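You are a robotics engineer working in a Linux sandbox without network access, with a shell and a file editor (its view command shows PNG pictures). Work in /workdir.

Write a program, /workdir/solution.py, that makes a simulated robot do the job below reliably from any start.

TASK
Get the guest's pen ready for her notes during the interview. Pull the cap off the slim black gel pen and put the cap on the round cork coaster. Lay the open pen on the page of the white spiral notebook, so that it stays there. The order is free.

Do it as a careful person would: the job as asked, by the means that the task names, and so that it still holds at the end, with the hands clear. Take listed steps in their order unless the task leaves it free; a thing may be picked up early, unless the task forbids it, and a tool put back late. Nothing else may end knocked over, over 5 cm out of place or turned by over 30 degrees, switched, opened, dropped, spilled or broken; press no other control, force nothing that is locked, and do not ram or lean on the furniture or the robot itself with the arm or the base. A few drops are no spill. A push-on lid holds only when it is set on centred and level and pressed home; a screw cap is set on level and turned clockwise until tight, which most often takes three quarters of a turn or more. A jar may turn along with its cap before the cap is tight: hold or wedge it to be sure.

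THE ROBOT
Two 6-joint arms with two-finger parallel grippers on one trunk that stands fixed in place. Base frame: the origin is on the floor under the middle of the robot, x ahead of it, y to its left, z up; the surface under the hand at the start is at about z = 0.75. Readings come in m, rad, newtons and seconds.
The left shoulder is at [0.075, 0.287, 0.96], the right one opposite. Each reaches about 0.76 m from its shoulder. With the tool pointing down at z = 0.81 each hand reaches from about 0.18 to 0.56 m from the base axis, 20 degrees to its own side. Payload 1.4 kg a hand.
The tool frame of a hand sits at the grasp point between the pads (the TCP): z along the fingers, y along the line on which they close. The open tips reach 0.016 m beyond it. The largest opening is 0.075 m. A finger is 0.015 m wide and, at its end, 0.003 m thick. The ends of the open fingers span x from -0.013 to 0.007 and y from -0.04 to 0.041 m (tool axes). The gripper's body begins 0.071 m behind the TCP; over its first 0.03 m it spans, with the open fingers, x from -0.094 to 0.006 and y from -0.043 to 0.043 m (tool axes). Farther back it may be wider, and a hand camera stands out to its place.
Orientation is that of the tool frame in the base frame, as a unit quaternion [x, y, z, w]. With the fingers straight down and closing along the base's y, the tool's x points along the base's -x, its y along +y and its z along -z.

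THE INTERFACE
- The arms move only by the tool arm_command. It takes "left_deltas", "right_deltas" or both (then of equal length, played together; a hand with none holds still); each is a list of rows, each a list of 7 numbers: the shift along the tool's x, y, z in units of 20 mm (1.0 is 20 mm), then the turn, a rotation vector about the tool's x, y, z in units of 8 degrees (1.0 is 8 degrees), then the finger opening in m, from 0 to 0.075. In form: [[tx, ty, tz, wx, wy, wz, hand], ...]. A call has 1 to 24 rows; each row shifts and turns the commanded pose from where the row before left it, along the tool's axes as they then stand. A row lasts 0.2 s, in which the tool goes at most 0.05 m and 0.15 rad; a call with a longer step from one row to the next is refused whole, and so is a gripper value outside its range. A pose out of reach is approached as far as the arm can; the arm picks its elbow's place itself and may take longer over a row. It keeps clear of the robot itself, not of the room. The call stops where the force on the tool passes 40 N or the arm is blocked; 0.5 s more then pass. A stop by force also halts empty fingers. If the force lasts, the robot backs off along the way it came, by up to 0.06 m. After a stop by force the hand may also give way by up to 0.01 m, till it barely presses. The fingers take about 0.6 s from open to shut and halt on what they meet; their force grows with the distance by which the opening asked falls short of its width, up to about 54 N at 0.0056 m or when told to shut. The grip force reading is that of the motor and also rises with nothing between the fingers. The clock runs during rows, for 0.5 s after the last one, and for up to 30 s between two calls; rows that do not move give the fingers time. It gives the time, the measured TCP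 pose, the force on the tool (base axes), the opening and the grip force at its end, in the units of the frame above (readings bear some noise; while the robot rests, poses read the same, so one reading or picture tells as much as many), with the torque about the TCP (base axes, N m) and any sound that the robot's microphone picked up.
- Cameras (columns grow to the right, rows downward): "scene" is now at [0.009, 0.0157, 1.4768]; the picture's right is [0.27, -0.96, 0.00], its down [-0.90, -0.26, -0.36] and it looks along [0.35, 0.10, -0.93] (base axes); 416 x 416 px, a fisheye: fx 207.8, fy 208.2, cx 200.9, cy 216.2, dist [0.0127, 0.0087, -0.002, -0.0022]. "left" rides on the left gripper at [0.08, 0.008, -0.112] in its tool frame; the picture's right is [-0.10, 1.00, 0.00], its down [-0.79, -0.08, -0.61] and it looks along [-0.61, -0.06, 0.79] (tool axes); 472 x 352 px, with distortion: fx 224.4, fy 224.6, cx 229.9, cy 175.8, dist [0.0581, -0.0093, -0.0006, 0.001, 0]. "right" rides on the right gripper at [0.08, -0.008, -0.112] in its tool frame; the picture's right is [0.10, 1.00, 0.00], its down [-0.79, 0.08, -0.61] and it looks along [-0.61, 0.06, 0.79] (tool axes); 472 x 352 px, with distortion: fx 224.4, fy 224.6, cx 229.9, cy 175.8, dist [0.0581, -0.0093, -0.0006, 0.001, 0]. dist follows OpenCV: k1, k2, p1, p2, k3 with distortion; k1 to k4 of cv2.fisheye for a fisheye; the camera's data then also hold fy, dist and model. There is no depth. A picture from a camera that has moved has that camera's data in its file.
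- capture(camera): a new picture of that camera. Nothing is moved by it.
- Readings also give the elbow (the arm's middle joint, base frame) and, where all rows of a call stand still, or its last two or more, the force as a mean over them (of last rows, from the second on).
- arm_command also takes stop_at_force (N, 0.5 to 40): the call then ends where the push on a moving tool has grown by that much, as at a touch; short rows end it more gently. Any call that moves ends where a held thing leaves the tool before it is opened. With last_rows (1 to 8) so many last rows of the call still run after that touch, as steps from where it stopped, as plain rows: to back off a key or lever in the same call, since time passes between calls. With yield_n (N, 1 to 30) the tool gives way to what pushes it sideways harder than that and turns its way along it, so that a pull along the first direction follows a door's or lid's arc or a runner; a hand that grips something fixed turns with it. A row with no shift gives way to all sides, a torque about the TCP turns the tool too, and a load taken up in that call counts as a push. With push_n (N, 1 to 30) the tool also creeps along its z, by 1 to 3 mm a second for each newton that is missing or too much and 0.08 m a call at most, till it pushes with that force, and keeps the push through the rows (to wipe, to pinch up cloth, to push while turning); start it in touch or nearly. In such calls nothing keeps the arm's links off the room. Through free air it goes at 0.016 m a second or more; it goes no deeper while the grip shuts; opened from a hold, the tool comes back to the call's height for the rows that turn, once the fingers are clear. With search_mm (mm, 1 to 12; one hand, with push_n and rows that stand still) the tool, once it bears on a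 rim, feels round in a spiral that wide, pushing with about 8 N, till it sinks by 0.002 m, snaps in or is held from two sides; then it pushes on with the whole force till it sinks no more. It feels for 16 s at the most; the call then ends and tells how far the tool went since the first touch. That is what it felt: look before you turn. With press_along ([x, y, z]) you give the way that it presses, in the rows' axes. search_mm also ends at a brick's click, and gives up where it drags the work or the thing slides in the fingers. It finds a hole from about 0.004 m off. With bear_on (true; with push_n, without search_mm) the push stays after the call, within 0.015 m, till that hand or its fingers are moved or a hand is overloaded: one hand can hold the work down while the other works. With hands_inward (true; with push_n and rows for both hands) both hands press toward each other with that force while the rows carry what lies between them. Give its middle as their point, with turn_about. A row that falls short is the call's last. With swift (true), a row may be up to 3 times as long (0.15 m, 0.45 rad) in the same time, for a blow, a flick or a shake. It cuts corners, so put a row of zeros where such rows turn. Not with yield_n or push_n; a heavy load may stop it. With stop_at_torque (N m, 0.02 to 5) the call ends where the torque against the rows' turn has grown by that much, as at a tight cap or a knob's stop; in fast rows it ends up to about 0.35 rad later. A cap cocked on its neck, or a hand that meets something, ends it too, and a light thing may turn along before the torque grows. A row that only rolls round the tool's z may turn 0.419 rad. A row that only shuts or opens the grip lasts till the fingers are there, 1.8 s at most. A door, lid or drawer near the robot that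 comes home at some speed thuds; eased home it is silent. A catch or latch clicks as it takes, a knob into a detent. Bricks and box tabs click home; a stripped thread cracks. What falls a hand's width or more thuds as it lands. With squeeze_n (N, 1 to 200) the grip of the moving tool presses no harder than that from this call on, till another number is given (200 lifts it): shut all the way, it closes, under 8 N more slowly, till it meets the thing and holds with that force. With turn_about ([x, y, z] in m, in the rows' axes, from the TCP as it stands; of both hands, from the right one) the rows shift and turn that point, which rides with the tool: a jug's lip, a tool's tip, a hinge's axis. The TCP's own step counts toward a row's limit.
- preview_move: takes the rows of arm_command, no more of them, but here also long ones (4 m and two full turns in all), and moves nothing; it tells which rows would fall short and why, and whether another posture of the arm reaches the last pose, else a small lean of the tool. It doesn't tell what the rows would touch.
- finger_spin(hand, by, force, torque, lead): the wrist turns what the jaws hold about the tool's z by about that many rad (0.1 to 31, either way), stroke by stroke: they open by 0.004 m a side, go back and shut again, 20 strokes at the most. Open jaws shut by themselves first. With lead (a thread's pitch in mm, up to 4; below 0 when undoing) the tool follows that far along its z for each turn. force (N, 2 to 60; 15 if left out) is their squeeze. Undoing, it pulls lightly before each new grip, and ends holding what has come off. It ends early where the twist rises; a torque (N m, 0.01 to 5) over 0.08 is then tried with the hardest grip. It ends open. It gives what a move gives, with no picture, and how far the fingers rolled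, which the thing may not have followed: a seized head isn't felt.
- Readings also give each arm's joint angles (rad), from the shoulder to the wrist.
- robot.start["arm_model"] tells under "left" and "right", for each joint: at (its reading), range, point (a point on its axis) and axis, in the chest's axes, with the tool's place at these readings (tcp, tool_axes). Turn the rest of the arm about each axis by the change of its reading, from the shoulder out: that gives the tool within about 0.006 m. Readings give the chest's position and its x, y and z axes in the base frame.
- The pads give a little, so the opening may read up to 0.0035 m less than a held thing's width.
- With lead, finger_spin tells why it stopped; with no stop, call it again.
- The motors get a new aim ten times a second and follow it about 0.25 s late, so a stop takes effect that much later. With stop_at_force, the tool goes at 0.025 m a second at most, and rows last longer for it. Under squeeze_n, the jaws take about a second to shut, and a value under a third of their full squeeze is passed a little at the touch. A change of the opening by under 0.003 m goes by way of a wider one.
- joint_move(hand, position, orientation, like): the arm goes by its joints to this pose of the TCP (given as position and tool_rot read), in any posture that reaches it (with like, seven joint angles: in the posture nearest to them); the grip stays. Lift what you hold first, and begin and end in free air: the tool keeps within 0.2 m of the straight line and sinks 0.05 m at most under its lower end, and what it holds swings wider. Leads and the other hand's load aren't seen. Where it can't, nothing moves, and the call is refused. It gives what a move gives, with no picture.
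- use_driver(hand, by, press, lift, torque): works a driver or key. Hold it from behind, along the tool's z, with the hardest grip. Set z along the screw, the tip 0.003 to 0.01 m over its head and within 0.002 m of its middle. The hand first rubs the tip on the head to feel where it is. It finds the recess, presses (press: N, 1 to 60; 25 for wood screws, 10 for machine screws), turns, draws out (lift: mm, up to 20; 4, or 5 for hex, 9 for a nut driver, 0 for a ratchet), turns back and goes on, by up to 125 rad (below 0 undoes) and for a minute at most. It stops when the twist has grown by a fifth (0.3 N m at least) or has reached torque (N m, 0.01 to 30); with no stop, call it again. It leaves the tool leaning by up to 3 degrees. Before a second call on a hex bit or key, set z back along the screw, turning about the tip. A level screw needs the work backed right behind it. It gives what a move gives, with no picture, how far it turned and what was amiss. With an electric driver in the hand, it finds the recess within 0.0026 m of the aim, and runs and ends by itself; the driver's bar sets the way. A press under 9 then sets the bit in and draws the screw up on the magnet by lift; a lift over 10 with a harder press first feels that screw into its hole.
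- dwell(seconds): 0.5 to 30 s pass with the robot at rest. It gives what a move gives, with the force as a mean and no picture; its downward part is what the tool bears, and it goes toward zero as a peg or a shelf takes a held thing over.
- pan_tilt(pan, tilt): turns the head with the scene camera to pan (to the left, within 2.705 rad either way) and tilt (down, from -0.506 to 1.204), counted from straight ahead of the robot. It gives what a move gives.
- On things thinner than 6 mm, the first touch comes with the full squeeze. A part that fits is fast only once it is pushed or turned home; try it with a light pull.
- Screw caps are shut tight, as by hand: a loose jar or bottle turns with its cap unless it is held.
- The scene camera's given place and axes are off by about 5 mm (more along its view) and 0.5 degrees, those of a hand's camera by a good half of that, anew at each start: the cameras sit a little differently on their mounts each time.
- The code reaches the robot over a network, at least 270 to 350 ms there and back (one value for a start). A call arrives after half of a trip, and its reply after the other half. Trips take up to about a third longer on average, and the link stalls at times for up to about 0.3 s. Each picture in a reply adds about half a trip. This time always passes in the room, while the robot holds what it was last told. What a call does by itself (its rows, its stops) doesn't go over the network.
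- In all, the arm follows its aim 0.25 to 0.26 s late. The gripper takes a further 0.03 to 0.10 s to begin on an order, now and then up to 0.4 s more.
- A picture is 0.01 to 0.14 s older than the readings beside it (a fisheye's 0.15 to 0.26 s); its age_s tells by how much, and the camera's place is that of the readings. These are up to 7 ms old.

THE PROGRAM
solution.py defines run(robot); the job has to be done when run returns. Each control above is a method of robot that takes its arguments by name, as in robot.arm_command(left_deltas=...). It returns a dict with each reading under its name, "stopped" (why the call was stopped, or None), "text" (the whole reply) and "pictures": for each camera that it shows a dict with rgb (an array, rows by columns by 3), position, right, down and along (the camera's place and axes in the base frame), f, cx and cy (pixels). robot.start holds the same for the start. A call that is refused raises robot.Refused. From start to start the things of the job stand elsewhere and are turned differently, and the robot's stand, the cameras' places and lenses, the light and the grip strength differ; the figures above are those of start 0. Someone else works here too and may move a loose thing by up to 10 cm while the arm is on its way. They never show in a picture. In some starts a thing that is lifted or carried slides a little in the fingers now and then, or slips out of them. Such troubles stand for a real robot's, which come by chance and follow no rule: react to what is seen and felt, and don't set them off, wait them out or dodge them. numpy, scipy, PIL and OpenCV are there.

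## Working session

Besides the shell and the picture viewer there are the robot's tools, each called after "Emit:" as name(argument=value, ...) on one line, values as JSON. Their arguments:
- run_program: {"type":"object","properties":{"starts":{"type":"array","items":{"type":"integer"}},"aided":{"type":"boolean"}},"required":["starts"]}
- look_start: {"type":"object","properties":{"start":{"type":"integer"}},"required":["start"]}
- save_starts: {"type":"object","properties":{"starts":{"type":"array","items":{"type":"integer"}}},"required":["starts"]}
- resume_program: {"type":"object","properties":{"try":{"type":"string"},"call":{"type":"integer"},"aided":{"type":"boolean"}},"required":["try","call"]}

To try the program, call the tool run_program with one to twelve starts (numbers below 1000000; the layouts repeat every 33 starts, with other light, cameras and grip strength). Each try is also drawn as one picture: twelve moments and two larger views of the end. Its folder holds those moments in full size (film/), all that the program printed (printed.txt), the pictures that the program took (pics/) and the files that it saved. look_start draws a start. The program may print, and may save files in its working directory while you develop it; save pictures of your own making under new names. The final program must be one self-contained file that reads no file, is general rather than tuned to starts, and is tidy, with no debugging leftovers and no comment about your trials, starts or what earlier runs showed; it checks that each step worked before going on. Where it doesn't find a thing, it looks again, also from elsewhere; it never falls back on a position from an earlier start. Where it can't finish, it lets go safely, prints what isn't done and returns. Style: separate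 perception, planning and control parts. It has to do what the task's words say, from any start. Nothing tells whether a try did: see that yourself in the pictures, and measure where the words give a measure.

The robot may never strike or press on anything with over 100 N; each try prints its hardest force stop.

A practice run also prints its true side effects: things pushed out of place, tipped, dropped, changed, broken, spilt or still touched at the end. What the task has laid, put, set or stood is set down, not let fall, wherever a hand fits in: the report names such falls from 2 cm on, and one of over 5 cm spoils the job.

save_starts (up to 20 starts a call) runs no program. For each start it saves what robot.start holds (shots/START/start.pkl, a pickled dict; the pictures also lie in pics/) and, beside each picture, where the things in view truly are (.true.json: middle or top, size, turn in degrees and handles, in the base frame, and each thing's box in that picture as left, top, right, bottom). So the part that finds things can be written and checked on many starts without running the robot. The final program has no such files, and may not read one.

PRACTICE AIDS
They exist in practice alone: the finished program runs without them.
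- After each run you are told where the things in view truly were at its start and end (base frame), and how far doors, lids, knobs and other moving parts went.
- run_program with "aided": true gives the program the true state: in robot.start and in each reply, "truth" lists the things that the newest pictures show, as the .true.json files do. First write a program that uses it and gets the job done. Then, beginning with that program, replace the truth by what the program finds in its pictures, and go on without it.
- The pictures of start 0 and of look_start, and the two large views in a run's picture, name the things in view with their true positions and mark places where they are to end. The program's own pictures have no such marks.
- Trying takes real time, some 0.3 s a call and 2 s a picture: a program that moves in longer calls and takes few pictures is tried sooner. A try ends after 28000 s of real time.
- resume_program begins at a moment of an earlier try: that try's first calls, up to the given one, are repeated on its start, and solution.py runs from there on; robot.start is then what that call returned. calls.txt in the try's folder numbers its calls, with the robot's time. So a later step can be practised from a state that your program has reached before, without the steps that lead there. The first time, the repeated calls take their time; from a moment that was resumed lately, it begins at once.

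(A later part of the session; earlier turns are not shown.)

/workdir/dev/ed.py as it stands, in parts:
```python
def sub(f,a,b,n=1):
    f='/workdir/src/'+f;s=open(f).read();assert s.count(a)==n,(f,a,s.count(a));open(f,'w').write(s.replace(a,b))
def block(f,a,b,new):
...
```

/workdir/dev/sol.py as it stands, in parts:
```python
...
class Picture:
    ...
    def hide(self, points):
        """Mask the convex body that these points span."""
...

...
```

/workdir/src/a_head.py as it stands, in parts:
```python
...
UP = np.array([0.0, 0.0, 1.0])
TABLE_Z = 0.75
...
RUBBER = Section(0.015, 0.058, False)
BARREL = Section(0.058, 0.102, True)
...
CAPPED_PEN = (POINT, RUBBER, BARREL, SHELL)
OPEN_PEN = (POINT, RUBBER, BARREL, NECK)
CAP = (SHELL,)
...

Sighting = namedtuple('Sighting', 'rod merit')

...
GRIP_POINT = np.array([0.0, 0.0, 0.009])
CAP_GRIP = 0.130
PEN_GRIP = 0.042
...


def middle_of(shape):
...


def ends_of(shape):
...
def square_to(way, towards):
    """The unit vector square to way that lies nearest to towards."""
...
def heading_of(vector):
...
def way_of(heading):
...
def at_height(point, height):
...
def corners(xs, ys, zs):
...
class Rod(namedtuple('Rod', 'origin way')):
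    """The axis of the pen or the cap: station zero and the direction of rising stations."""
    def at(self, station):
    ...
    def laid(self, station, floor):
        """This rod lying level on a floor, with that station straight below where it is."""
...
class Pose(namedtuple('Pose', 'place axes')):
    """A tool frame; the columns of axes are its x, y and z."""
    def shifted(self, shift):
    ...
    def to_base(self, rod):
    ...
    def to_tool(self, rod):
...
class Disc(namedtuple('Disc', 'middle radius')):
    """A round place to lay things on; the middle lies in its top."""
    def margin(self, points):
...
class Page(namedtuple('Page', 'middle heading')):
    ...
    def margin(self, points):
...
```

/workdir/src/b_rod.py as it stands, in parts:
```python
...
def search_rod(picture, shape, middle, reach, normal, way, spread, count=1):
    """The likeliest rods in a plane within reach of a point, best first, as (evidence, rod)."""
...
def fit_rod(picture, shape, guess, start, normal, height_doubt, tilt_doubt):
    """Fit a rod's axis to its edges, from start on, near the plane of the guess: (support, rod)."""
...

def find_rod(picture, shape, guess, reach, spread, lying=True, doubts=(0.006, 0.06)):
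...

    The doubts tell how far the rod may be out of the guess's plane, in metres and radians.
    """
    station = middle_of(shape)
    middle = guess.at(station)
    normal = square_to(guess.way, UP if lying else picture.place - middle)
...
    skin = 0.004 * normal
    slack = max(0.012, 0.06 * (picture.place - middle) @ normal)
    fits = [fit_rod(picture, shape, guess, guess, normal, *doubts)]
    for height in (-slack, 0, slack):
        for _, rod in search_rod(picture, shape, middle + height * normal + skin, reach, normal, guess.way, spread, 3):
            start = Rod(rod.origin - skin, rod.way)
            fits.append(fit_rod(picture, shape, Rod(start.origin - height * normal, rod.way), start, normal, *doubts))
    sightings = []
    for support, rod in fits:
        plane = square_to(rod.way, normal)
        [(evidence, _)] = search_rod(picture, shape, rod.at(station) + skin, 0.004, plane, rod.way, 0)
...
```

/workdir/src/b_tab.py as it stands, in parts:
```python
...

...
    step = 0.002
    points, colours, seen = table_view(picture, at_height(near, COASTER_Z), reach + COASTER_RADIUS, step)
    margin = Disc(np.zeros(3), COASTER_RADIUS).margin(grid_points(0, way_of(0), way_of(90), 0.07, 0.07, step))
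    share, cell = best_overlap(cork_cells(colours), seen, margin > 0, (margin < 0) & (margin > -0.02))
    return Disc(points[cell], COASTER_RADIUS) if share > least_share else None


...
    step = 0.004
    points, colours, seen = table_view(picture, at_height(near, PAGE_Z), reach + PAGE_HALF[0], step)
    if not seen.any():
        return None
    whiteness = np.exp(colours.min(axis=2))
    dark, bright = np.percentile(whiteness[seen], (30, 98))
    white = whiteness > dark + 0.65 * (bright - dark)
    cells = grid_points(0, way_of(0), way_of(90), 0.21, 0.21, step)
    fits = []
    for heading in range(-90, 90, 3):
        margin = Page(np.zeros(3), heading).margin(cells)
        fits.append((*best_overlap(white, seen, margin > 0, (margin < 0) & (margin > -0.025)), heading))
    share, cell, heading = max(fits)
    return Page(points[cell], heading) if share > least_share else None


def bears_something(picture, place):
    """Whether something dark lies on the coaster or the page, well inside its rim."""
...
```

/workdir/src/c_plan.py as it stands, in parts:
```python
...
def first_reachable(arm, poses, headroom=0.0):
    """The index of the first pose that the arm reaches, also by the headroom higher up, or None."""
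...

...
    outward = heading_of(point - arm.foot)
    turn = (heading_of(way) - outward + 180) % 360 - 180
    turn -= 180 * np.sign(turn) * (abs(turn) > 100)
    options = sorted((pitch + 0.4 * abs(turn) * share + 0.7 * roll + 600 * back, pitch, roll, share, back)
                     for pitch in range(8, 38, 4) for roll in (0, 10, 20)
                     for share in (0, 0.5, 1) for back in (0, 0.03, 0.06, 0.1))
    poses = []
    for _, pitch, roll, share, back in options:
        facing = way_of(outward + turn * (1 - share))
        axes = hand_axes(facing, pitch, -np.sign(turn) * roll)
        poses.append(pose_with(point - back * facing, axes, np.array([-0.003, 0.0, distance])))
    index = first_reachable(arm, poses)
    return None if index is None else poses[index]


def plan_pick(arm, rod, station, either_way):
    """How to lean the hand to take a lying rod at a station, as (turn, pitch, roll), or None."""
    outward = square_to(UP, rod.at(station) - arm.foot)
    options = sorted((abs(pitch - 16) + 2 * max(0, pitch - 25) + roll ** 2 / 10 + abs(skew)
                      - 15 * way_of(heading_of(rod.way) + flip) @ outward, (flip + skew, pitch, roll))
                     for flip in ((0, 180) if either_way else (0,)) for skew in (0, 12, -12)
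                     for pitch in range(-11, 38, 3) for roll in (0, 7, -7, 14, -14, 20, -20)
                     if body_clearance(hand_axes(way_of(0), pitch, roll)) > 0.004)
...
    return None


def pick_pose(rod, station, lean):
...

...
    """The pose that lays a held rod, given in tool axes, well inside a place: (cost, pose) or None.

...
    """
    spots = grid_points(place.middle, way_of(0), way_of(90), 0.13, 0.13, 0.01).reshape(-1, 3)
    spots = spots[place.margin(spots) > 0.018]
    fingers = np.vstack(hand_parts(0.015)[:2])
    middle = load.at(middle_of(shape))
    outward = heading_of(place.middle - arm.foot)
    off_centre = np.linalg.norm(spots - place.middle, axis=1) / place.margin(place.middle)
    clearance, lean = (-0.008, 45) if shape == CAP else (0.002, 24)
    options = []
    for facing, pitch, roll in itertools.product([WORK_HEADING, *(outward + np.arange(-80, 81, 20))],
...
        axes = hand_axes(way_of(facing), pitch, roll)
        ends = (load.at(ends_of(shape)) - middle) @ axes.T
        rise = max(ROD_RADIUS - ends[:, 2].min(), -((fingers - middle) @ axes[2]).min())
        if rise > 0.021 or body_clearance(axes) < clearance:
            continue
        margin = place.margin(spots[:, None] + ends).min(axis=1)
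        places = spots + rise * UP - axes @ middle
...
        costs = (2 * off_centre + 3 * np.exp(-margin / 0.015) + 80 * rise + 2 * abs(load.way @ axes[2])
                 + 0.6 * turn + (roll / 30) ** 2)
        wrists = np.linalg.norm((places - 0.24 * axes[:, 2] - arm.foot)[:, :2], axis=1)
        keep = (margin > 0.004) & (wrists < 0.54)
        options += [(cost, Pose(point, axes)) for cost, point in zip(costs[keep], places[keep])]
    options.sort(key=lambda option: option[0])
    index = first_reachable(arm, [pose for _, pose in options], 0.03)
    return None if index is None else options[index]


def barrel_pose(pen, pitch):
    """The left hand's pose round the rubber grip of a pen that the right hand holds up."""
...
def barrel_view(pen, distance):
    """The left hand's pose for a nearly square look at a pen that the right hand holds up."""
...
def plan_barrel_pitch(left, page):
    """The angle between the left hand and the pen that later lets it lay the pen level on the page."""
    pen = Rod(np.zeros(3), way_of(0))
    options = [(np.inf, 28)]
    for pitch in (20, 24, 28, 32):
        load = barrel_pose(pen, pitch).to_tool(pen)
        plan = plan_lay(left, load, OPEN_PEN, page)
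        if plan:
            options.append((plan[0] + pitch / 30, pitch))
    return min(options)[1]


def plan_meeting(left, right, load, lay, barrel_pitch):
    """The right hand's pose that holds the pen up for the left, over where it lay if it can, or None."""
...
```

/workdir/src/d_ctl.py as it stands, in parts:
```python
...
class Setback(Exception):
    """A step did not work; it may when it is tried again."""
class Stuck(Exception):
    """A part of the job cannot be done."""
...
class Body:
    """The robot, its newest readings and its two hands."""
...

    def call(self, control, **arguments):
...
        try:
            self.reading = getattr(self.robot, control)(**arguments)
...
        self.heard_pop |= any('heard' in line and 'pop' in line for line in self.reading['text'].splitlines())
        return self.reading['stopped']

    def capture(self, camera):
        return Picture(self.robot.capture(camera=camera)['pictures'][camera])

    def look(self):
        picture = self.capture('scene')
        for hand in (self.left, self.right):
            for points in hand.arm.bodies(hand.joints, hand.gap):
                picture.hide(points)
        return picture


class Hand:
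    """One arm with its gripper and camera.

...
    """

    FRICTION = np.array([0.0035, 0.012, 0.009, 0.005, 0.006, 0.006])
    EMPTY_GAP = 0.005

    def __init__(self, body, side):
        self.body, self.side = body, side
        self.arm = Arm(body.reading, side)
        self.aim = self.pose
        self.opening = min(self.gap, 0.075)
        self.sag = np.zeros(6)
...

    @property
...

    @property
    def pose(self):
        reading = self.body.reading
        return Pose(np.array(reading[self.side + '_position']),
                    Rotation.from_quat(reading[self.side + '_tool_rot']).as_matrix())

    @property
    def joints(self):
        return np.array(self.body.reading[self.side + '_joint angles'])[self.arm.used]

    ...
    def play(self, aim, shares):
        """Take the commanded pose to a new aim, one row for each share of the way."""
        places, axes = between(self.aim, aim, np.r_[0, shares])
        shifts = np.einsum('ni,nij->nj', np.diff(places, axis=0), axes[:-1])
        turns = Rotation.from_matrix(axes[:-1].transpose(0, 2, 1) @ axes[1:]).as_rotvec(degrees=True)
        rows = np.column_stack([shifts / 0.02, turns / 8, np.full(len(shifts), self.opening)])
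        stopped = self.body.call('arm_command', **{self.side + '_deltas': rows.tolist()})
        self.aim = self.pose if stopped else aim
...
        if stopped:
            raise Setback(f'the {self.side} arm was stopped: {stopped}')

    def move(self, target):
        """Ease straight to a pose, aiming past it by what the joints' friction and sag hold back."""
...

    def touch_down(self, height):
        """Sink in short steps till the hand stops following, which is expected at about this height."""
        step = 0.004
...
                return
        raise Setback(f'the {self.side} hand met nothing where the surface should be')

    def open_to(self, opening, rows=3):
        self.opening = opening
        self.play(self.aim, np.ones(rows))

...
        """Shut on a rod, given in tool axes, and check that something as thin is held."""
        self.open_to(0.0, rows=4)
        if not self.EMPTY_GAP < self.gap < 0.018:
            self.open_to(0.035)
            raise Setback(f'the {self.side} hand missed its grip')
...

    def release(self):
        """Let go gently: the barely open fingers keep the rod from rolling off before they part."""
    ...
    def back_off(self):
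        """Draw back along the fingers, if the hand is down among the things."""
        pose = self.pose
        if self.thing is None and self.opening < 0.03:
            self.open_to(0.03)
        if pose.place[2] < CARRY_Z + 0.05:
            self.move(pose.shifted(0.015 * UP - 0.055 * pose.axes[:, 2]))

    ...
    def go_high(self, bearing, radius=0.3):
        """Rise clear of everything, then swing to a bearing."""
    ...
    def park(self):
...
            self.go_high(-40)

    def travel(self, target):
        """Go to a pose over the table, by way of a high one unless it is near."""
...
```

View /workdir/m.png

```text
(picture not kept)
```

```bash
cd /workdir/dev; python3 - <<'E'
from ed import *
sub('a_head.py',"'rod evidence support'","'rod merit'")
block('b_rod.py','def find_rod',None,'''def find_rod(picture, shape, guess, reach, spread, lying=True, doubts=(0.006, 0.06)):
    """The best sighting of a rod within reach (m) and spread (degrees) of a guess; its merit goes up to 1.

    The doubts tell how far the rod may be out of the guess's plane, in metres and radians.
    """
    station = middle_of(shape)
    middle = guess.at(station)
    normal = square_to(guess.way, UP if lying else picture.place - middle)
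    if shape == CAP:
        [(evidence, rod)] = search_rod(picture, shape, middle, reach, normal, guess.way, min(spread, 90))
        return Sighting(rod, evidence + 0.12)
    skin = 0.004 * normal
    slack = max(0.012, 0.06 * (picture.place - middle) @ normal)
    fits = [fit_rod(picture, shape, guess, guess, normal, *doubts)]
    for height in (-slack, 0, slack):
        for _, rod in search_rod(picture, shape, middle + height * normal + skin, reach, normal, guess.way, spread, 3):
            start = Rod(rod.origin - skin, rod.way)
            fits.append(fit_rod(picture, shape, Rod(start.origin - height * normal, rod.way), start, normal, *doubts))
    sightings = []
    for support, rod in fits:
        plane = square_to(rod.way, normal)
        [(evidence, _)] = search_rod(picture, shape, rod.at(station) + skin, 0.004, plane, rod.way, 0)
        sightings.append(Sighting(rod, 0.4 * evidence + support / 50))
    return max(sightings, key=lambda sighting: sighting.merit)


''')
sub('c_plan.py','''def plan_view(arm, point, way):
    """A pose from which the hand's camera sees all of a pen round a point, or None."""''','''def plan_view(arm, point, way, distance):
    """A pose from which the hand's camera looks along a rod that lies round a point, or None."""''')
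sub('c_plan.py',"np.array([-0.005, 0.0, 0.125])","np.array([-0.003, 0.0, distance])")
sub('c_plan.py',"def plan_lay(arm, load, shape, place, heading):","def plan_lay(arm, load, shape, place):")
sub('c_plan.py',"The hand stays upright and near the heading, and the rod level, as far as the arm's reach allows.","The hand stays upright, and the rod level and handy for both arms, as far as the reach allows.")
sub('c_plan.py',"""itertools.product([heading, *(outward + np.arange(-80, 81, 20))], range(-12, 49, 4),
                                                 np.linspace(-lean, lean, 7)):""","""itertools.product([WORK_HEADING, *(outward + np.arange(-80, 81, 20))],
                                                 range(-12, 49, 4), np.linspace(-lean, lean, 7)):""")
sub('c_plan.py',"""        costs = (2 * off_centre""","""        aligned = (axes @ load.way) @ way_of(WORK_HEADING)
        turn = np.arccos(np.clip(aligned if shape == CAPPED_PEN else abs(aligned), -1, 1))
        costs = (2 * off_centre""")
sub('c_plan.py',"abs(facing - heading) / 100","0.6 * turn")
sub('c_plan.py',"plan_lay(left, load, OPEN_PEN, page, heading_of(page.middle - left.foot))","plan_lay(left, load, OPEN_PEN, page)")
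sub('a_head.py',"CARRY_Z = TABLE_Z + 0.045\n","""# Things are carried low, and pointing a little to the right suits both arms.
CARRY_Z = TABLE_Z + 0.045
WORK_HEADING = -25
""")
sub('c_plan.py',"""    index = first_reachable(arm, [pick_pose(rod, station, lean).shifted(0.01 * outward) for _, lean in options], 0.03)
    return None if index is None else options[index][1]
""","""    for spare in (0.018, 0.0):
        poses = [pick_pose(rod, station, lean).shifted(spare * outward) for _, lean in options]
        index = first_reachable(arm, poses, 0.03)
        if index is not None:
            return options[index][1]
    return None
""")
block('d_ctl.py','    def call(','    def capture','''    def call(self, control, **arguments):
        """Use one of the robot's controls; tells why it was stopped, if it was."""
        try:
            self.reading = getattr(self.robot, control)(**arguments)
        except self.robot.Refused as refusal:
            raise Setback(f'the robot refused: {refusal}') from refusal
        self.heard_pop |= any('heard' in line and 'pop' in line for line in self.reading['text'].splitlines())
        return self.reading['stopped']

''')
sub('d_ctl.py','''load is the rod that it holds, in tool axes."""''','''What it holds has the shape `thing` and the axis `load`, in tool axes."""''')
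sub('d_ctl.py','''"""One arm with its gripper and camera. What''','''"""One arm with its gripper and camera.

    What''')
sub('d_ctl.py','''`load`, in tool axes."""''','''`load`, in tool axes.
    """''')
sub('d_ctl.py',"""        self.sag = np.zeros(6)
        self.load = None
""","""        self.sag = np.zeros(6)
        self.thing = self.load = None

    @property
    def other(self):
        return self.body.left if self is self.body.right else self.body.right
""")
sub('d_ctl.py',"""    def look(self):
        picture, pose =""","""    @property
    def lost_load(self):
        return self.thing is not None and self.gap < self.EMPTY_GAP

    def look(self):
        picture, pose =""")
sub('d_ctl.py',"""        if self.load is not None and self.gap < self.EMPTY_GAP:
            raise Setback(f'the {self.side} hand lost its hold')
""","""        for hand in (self, self.other):
            if hand.lost_load:
                raise Setback(f'the {hand.side} hand lost its hold')
""")
block('d_ctl.py','    def touch_down','    def open_to','''    def touch_down(self, height):
        """Sink in short steps till the hand stops following, which is expected at about this height."""
        step = 0.004
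        heights = [self.pose.place[2]]
        while heights[-1] > height - 0.03:
            self.play(self.aim.shifted(-step * UP), [1, 1])
            heights.append(self.pose.place[2])
            lag = step * (len(heights) - 1) - (heights[0] - heights[-1])
            if len(heights) > 3 and (heights[-3] - heights[-1] < 0.5 * step or lag > 4 * step):
                self.play(self.aim.shifted(step * UP), [1])
                return
        raise Setback(f'the {self.side} hand met nothing where the surface should be')

''')
sub('d_ctl.py',"def grip(self, load):","def grip(self, thing, load):")
sub('d_ctl.py',"        self.load = load\n","        self.thing, self.load = thing, load\n")
sub('d_ctl.py',"""        self.load = None
        self.open_to(self.gap""","""        self.thing = self.load = None
        self.open_to(self.gap""")
sub('d_ctl.py',"if self.load is None and self.opening < 0.03","if self.thing is None and self.opening < 0.03")
sub('d_ctl.py','''        """Get out of the other hand's way and of the scene camera's view."""
        if self.bearing(self.pose.place) > -35 or self.pose.place[2] < 1.01:''','''        """If the hand is empty, take it out of the other hand's way and of the scene camera's view."""
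        if self.thing is None and (self.bearing(self.pose.place) > -35 or self.pose.place[2] < 1.01):''')
E
cat > ../src/e_job.py <<'E'
# ======================================================================================
# The job
# ======================================================================================

class Job:
    """The steps of the job. Each checks its outcome and is taken up again after a setback."""

    TRIES = 8
    # The merit that a sighting needs: by itself, to be worth a closer look, and where the rod is expected.
    SURE, LIKELY, EXPECTED = 0.56, 0.47, 0.38
    GOALS = {CAP: 'put the cap on the coaster', OPEN_PEN: 'lay the open pen on the page'}

    def __init__(self, robot):
        self.body = Body(robot)
        self.left, self.right = self.hands = self.body.left, self.body.right
        self.capped = True
        self.places = {}
        self.bench = None
        self.last_seen = {}
        self.laid = set()
        self.done = set()
        self.given_up = set()

    # ----- Looking -----

    def survey(self):
        """With both arms aside, find the page and the coaster; the head turns on if one is not in view."""
        self.right.park()
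        self.left.park()
        for pan, tilt in ((-0.2, 1.0), (0.3, 0.85), (-0.7, 0.85), (0.0, 1.2)):
            self.body.call('pan_tilt', pan=pan, tilt=tilt)
            self.body.call('dwell', seconds=1.0)
            picture, middle = self.body.look(), 0.55 * way_of(np.degrees(pan) / 2)
            page, coaster = find_page(picture, middle, 0.38, 0.5), find_coaster(picture, middle, 0.5, 0.4)
            if page and coaster:
                self.places = {OPEN_PEN: page, CAP: coaster}
                return picture
        raise Stuck('the notebook or the coaster is not to be seen')

    def lying(self, shape, rod):
        """The rod brought down onto whatever is below it."""
        middle = rod.at(middle_of(shape))
        floor = max([TABLE_Z] + [place.middle[2] for place in self.places.values() if place.margin(middle) > 0])
        return rod.laid(middle_of(shape), floor)

    def spot(self, hand, shape, guess, reach, spread, **options):
        """Look for a rod with a hand's camera. The pen's rubber grip must not pass for the cap."""
        picture = hand.look()
        if shape == CAP and OPEN_PEN in self.last_seen:
            rubber = self.lying(OPEN_PEN, self.last_seen[OPEN_PEN]).at(ends_of([RUBBER]))
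            picture.hide(np.vstack([end + corners((-0.025, 0.025), (-0.025, 0.025), (0,)) for end in rubber]))
        return find_rod(picture, shape, guess, reach, spread, **options)

    def inspect(self, hand, shape, guess, needed=SURE):
        """Look round a guess from close above; what shows off to a side is looked at again squarely."""
        station = middle_of(shape)
        for reach in (0.12, 0.05):
            guess = self.lying(shape, guess)
            view = plan_view(hand.arm, guess.at(station), guess.way, 0.095 if shape == CAP else 0.125)
            if view is None:
                return None
            hand.back_off()
            hand.opening = 0.075
            hand.travel(view)
            rod, merit = self.spot(hand, shape, guess, reach, 180)
            if merit > needed and np.linalg.norm(rod.at(station) - guess.at(station)) < 0.04:
                self.last_seen[shape] = rod
                return rod
            if merit < self.LIKELY:
                return None
            guess, needed = rod, self.SURE
        return None

    def guesses(self, hand, shape):
        """Where a rod may lie: round where it last was, then what shows from high up all over the table."""
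        last = self.last_seen.get(shape)
        if last:
            yield last
            for heading in (180, 90, 0, -90):
                yield Rod(last.origin + 0.07 * way_of(heading), last.way)
        for bearing, radius in ((20, 0.33), (25, 0.42), (15, 0.22), (55, 0.3), (-15, 0.3)):
            hand.opening = 0.075
            hand.go_high(bearing, radius)
            way = way_of(hand.arm.inward * bearing)
            ahead = Rod(hand.arm.foot + (radius + 0.17 - middle_of(shape)) * way, way).laid(0, TABLE_Z)
            rod, merit = self.spot(hand, shape, ahead, 0.2, 180, doubts=(0.02, 0.06))
            if merit > self.SURE:
                yield rod

    def search(self, first_hand, shape):
        """Find a lying rod. Gives the hand that is over it, and the rod."""
        for hand in (first_hand, first_hand.other):
            if hand.thing is None:
                hand.other.park()
                for guess in self.guesses(hand, shape):
                    rod = self.inspect(hand, shape, guess)
                    if rod:
                        return hand, rod
        raise Stuck('the cap is not to be found' if shape == CAP else 'the pen is not to be found')

    def follow(self, hand, shape, rod):
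        """See a lying rod again as the hand closes in."""
        rod, merit = self.spot(hand, shape, rod, 0.02, 12, doubts=(0.004, 0.04))
        if merit < self.EXPECTED:
            raise Setback('it no longer lies where it was seen')
        return rod

    def place_now(self, hand, place):
        """Where the coaster or the page is seen while the hand is over it, or None."""
        if place is self.bench:
            return place
        if isinstance(place, Page):
            return find_page(self.body.look(), place.middle, 0.16, 0.2)
        return (find_coaster(hand.look(), place.middle, 0.13, 0.3)
                or find_coaster(self.body.look(), place.middle, 0.15, 0.2))

    # ----- Handling -----

    def pick(self, hand, shape, rod, station, lean):
        """Close in on a lying rod by eye, grip it with the fingertips on the surface and lift it."""
        hand.opening = 0.04
        grasp = pick_pose(rod, station, lean)
        hand.move(grasp.shifted(0.05 * UP + 0.025 * square_to(UP, grasp.axes[:, 0])))
        rod = self.follow(hand, shape, rod)
        drift = np.zeros(3)
        for _ in range(3):
            for height in (0.03, 0.015):
                grasp = pick_pose(rod, station, lean).shifted(-drift)
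                hand.move(grasp.shifted(height * UP))
                rod = self.follow(hand, shape, rod) if shape != CAP or height > 0.02 else rod
            hand.touch_down(grasp.place[2])
            drift = at_height(hand.pose.place - grasp.place, 0.0)
            seen = hand.pose.to_tool(rod if shape == CAP else self.follow(hand, shape, rod))
            off = seen.at(station) - GRIP_POINT
            if abs(off[1]) < 0.012 and abs(off @ seen.way) < (0.012 if shape == OPEN_PEN else 0.006):
                break
        else:
            raise Setback('the fingers keep coming down beside the grip')
        self.laid.discard(shape)
        hand.opening = 0.02
        hand.play(hand.aim.shifted(-0.012 * abs(grasp.axes[2, 1]) * UP), [0.5, 1, 1])
        way = square_to(np.array([0.0, 1.0, 0.0]), seen.way)
        hand.grip(shape, Rod(GRIP_POINT + (off @ way - station) * way, way))
        hand.move(Pose(at_height(hand.pose.place, CARRY_Z + 0.006), grasp.axes))

    def hover(self, hand, place):
        """Carry the held rod over a place. Gives the pose that would lay it there, or None if there is none."""
        plan = plan_lay(hand.arm, hand.load, hand.thing, place)
        if plan is None:
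            return None
        hand.move(plan[1].shifted(0.03 * UP))
        return plan[1]

    def lay(self, hand, place):
        """Set the held rod down on a place, after a look at where that is now. False if it is out of reach."""
        shape = hand.thing
        for _ in range(5):
            target = self.hover(hand, place)
            now = self.place_now(hand, place)
            if now is None:
                hand.move(hand.pose.shifted(0.01 * UP - 0.09 * way_of(WORK_HEADING)))
                now = self.place_now(hand, place)
                if now is None:
                    raise Setback('the place to lay it on is not to be seen')
            elif np.linalg.norm(now.middle - place.middle) < 0.28 * place.margin(place.middle):
                break
            place = self.places[shape] = now
        else:
            raise Setback('the place to lay it on keeps moving')
        if target is None:
            return False
        hand.move(target.shifted(0.016 * UP))
        hand.touch_down(target.place[2])
        hand.move(hand.pose.shifted(0.0015 * UP))
        self.last_seen[shape] = hand.pose.to_base(hand.load)
        self.laid.add(shape)
        hand.release()
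        hand.back_off()
        return True

    def hold_up(self, barrel_pitch):
        """Bring the capped pen to where the hands meet, level even if it has turned in the fingers."""
        right = self.right
        for _ in range(2):
            meeting = plan_meeting(self.left.arm, right.arm, right.load, self.last_seen[CAPPED_PEN], barrel_pitch)
            if meeting is None:
                raise Stuck('the hands cannot meet at the pen')
            right.move(meeting)
            pen = right.pose.to_base(right.load)
            rod, merit = self.spot(right, CAPPED_PEN, pen, 0.015, 8, lying=False, doubts=(0.01, 0.15))
            if merit < self.SURE or rod.way @ pen.way > np.cos(np.radians(6)):
                return
            right.load = right.pose.to_tool(rod)

    def take_barrel(self, pitch):
        """Guide the left hand by its camera round the pen that the right hand holds up, and grip."""
        left = self.left
        pen = self.right.pose.to_base(self.right.load)
        left.opening = 0.05
        for distance, reach, doubts in ((0.09, 0.045, (0.02, 0.15)), (0.055, 0.02, (0.006, 0.05))):
            left.travel(barrel_view(pen, distance))
            pen, merit = self.spot(left, CAPPED_PEN, pen, reach, 20, lying=False, doubts=doubts)
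            if merit < self.LIKELY:
                raise Setback('the left hand does not see the held pen')
        for back in (0.035, 0.018):
            grasp = barrel_pose(pen, pitch)
            left.move(grasp.shifted(-back * grasp.axes[:, 2]))
            rod, merit = self.spot(left, CAPPED_PEN, pen, 0.012, 8, lying=False, doubts=(0.002, 0.015))
            if merit > self.LIKELY and np.linalg.norm(rod.at(PEN_GRIP) - pen.at(PEN_GRIP)) < 0.012:
                pen = rod
        grasp = barrel_pose(pen, pitch)
        left.move(grasp)
        left.grip(CAPPED_PEN, grasp.to_tool(pen))

    # ----- Steps -----

    def fetch_by_cap(self):
        """Get the capped pen's cap into the right hand, first laying the pen where that is possible."""
        for _ in range(3):
            finder, rod = self.search(self.right, CAPPED_PEN)
            near_end = min(rod.at(ends_of(CAPPED_PEN)), key=np.linalg.norm)
            self.bench = self.bench or Disc(at_height(near_end, TABLE_Z), 0.12)
            for hand, station in ((self.right, CAP_GRIP), (self.right, BARREL.start), (self.left, BARREL.start)):
                lean = plan_pick(hand.arm, rod, station, either_way=station != CAP_GRIP)
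                if lean:
                    break
            else:
                raise Stuck('the pen lies out of reach')
            self.pick(hand, CAPPED_PEN, self.hand_over_view(finder, hand, CAPPED_PEN, rod), station, lean)
            if station == CAP_GRIP:
                return
            self.set_aside(hand)
        raise Stuck('the pen cannot be laid so that its cap is within reach')

    def hand_over_view(self, finder, hand, shape, rod):
        """The rod as seen by the hand that is to take it, if the other one found it."""
        if hand is not finder:
            finder.park()
            rod = self.inspect(hand, shape, rod, self.EXPECTED)
        if rod is None:
            raise Setback(f'the {hand.side} hand does not see what it is to take')
        return rod

    def set_aside(self, hand):
        """Free a hand: what it holds stays in the other hand, or goes onto the table where the pen lay."""
        if hand.thing is not None and hand.thing == hand.other.thing:
            hand.release()
        elif hand.thing is not None:
            hand.other.park()
            below = Disc(at_height(hand.pose.place, TABLE_Z), self.bench.radius)
            if not self.lay(hand, self.bench):
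                self.bench = below
                self.lay(hand, below)

    def uncap(self):
        """Lift the pen by its cap, take its barrel with the other hand and pull the two apart."""
        left, right = self.left, self.right
        if not self.capped:
            return
        self.set_aside(left)
        left.park()
        if right.thing is not None and np.linalg.norm(right.load.at(CAP_GRIP) - GRIP_POINT) > 0.02:
            self.set_aside(right)
        if right.thing is None:
            self.fetch_by_cap()
        pitch = plan_barrel_pitch(left.arm, self.places[OPEN_PEN])
        self.hold_up(pitch)
        self.take_barrel(pitch)
        span = np.linalg.norm(right.pose.place - left.pose.place)
        right.move(right.pose.shifted(0.055 * right.pose.to_base(right.load).way))
        if not self.body.heard_pop and np.linalg.norm(right.pose.place - left.pose.place) < span + 0.045:
            raise Setback('the cap did not come off')
        self.note_uncapped()

    def note_uncapped(self):
        self.capped = False
        for hand, part in ((self.left, OPEN_PEN), (self.right, CAP)):
            if hand.thing is not None:
                hand.thing = part

    def make_room(self):
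        """Part the hands: the right goes aside and the left waits over the page."""
        left, right = self.left, self.right
        right.park()
        if right.thing is not None and np.linalg.norm(right.pose.place - left.pose.place) < 0.16:
            right.move(right.pose.shifted(0.07 * way_of(-100)))
        left.park()
        if left.thing is not None and self.hover(left, self.places[OPEN_PEN]) is None:
            left.back_off()

    def fetch(self, first_hand, shape):
        """Pick up the lying cap or open pen, with a hand that also reaches its place if there is one."""
        finder, rod = self.search(first_hand, shape)
        station = middle_of(CAP) if shape == CAP else PEN_GRIP
        usual = pick_pose(rod, station, (0, 28, 0)).to_tool(rod)
        able = [hand for hand in self.hands if plan_lay(hand.arm, usual, shape, self.places[shape])]
        if not able:
            raise Stuck('the place is out of reach')
        for hand in sorted((finder, finder.other), key=lambda hand: hand not in able):
            lean = plan_pick(hand.arm, rod, station, either_way=True)
            if lean:
                return self.pick(hand, shape, self.hand_over_view(finder, hand, shape, rod), station, lean)
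        raise Stuck('it lies out of reach')

    def deliver(self, shape):
        """Lay the cap or the open pen on its place and see it lie there."""
        hand = self.right if shape == CAP else self.left
        for _ in range(4):
            hand = hand.other if hand.other.thing == shape else hand
            hand.other.park()
            if hand.thing == shape and not self.lay(hand, self.places[shape]):
                self.set_aside(hand)
            if shape in self.laid:
                rod = self.inspect(hand, shape, self.last_seen[shape], self.EXPECTED) or self.search(hand, shape)[1]
                if self.places[shape].margin(rod.at(ends_of(shape))).min() > 0:
                    return
            self.fetch(hand, shape)
        raise Stuck('it does not stay in its place')

    def deliver_both(self):
        """What is in a hand goes first. A part that cannot be done does not hold up the other."""
        held = [hand.thing for hand in (self.right, self.left) if hand.thing is not None]
        for shape in held + [OPEN_PEN, CAP]:
            if shape not in self.done | self.given_up:
                try:
                    self.deliver(shape)
                    self.done.add(shape)
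                except Stuck as reason:
                    print(f'Cannot {self.GOALS[shape]}: {reason}.')
                    self.given_up.add(shape)
            for hand in self.hands:
                if hand.thing == shape:
                    self.set_aside(hand)

    def clear_hands(self):
        for hand in self.hands:
            self.set_aside(hand)
            hand.park()

    def take_stock(self):
        """Note whether the cap has been heard to come off, and where a hand has lost what it held."""
        if self.capped and self.body.heard_pop:
            self.note_uncapped()
        for hand in self.hands:
            if hand.lost_load:
                self.last_seen[hand.thing] = hand.pose.to_base(hand.load)
                hand.thing = hand.load = None

    def persist(self, step):
        for _ in range(self.TRIES):
            self.take_stock()
            try:
                return step()
            except Setback as setback:
                print(f'Setback: {setback}.')
        raise Stuck('too many tries failed')

    def do(self):
        for step in (self.survey, self.uncap, self.make_room):
            self.persist(step)
        for _ in range(3):
            self.persist(self.deliver_both)
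            picture = self.persist(self.survey)
            self.done = {shape for shape in self.done if bears_something(picture, self.places[shape])}
            if self.done | self.given_up == set(self.GOALS):
                return

    def undone(self):
        steps = ['pull the cap off the pen'] if self.capped else []
        return steps + [goal for shape, goal in self.GOALS.items() if shape not in self.done]


def run(robot):
    job = Job(robot)
    try:
        job.do()
    except Stuck as reason:
        print(f'Giving up: {reason}.')
    try:
        job.persist(job.clear_hands)
    except Stuck as reason:
        print(f'The hands could not be cleared: {reason}.')
    print('Not done: ' + '; '.join(job.undone()) + '.' if job.undone() else 'Done.')
E
python3 - <<'E'
from ed import *
sub('b_tab.py','''def find_coaster(picture, near, reach):
    """The cork-coloured disc within reach of a point, or None."""''','''def find_coaster(picture, near, reach, least_share):
    """The cork-coloured disc within reach of a point, or None if less than a share of it shows."""''')
sub('b_tab.py','''def find_page(picture, near, reach):
    """The white rectangle of the notebook's size within reach of a point, or None."""''','''def find_page(picture, near, reach, least_share):
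    """The white rectangle of the page within reach of a point, or None if less than a share of it shows."""''')
sub('b_tab.py',"share > 0.25 else","share > least_share else")
sub('b_tab.py',"share > 0.2 else","share > least_share else")
E
sh build.sh; cp plain.py ../solution.py; sed -i "s/' %.2f %.0f'%(v\['evidence'\],v\['support'\])/' %.2f'%v.get('merit',0)/" show.py
cat > stat.py <<'E'
from off import *
import sys
mm=lambda v:'('+','.join('%.0f'%(1000*x) for x in v)+')'
for d in sorted(glob.glob('/workdir/runs/'+sys.argv[1])):
    L=pickle.load(open(d+'/log.pkl','rb'));out=[];M=[e for e in L if 'pic' not in e];ms={}
    for e in L:
        for n,a,k,v in e.get('found',[]):
            if n=='find_rod': ms.setdefault(e['tag'].split('/')[-2][:4],[]).append('%.0f'%(100*v['merit']))
    for i,e in enumerate(M[:-1]):
        nx=M[i+1];k='left' if 'left_deltas' in nx['kw'] else 'right'
        if 'release' in nx['tag'] and 'release' not in e['tag']:
            n,z=('gel pen',.768) if k=='left' else ('pen cap',.761)
            if n in e['T']: out.append('%s fall %.0f/%.0f'%(n[-3:],1000*(M[i-1]['T'][n]['centre'][2]-z),1000*(e['T'][n]['centre'][2]-z)))
        if nx['tag'].endswith('grip/open_to'):
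            s='%s g%.1f'%(k[0],1000*nx['r'][k+'_finger_gap'])
            if 'gel pen' in e['T']: s+=mm(np.array(nx['T']['gel pen']['centre'])-M[i-(k=='right')]['T']['gel pen']['centre'])
            out.append(s)
    print(d.split('_')[-1],*out,*[k+':'+','.join(v) for k,v in ms.items()],sep=' ')
E
mv stat.py stats.py
```

```text
(no output)
```

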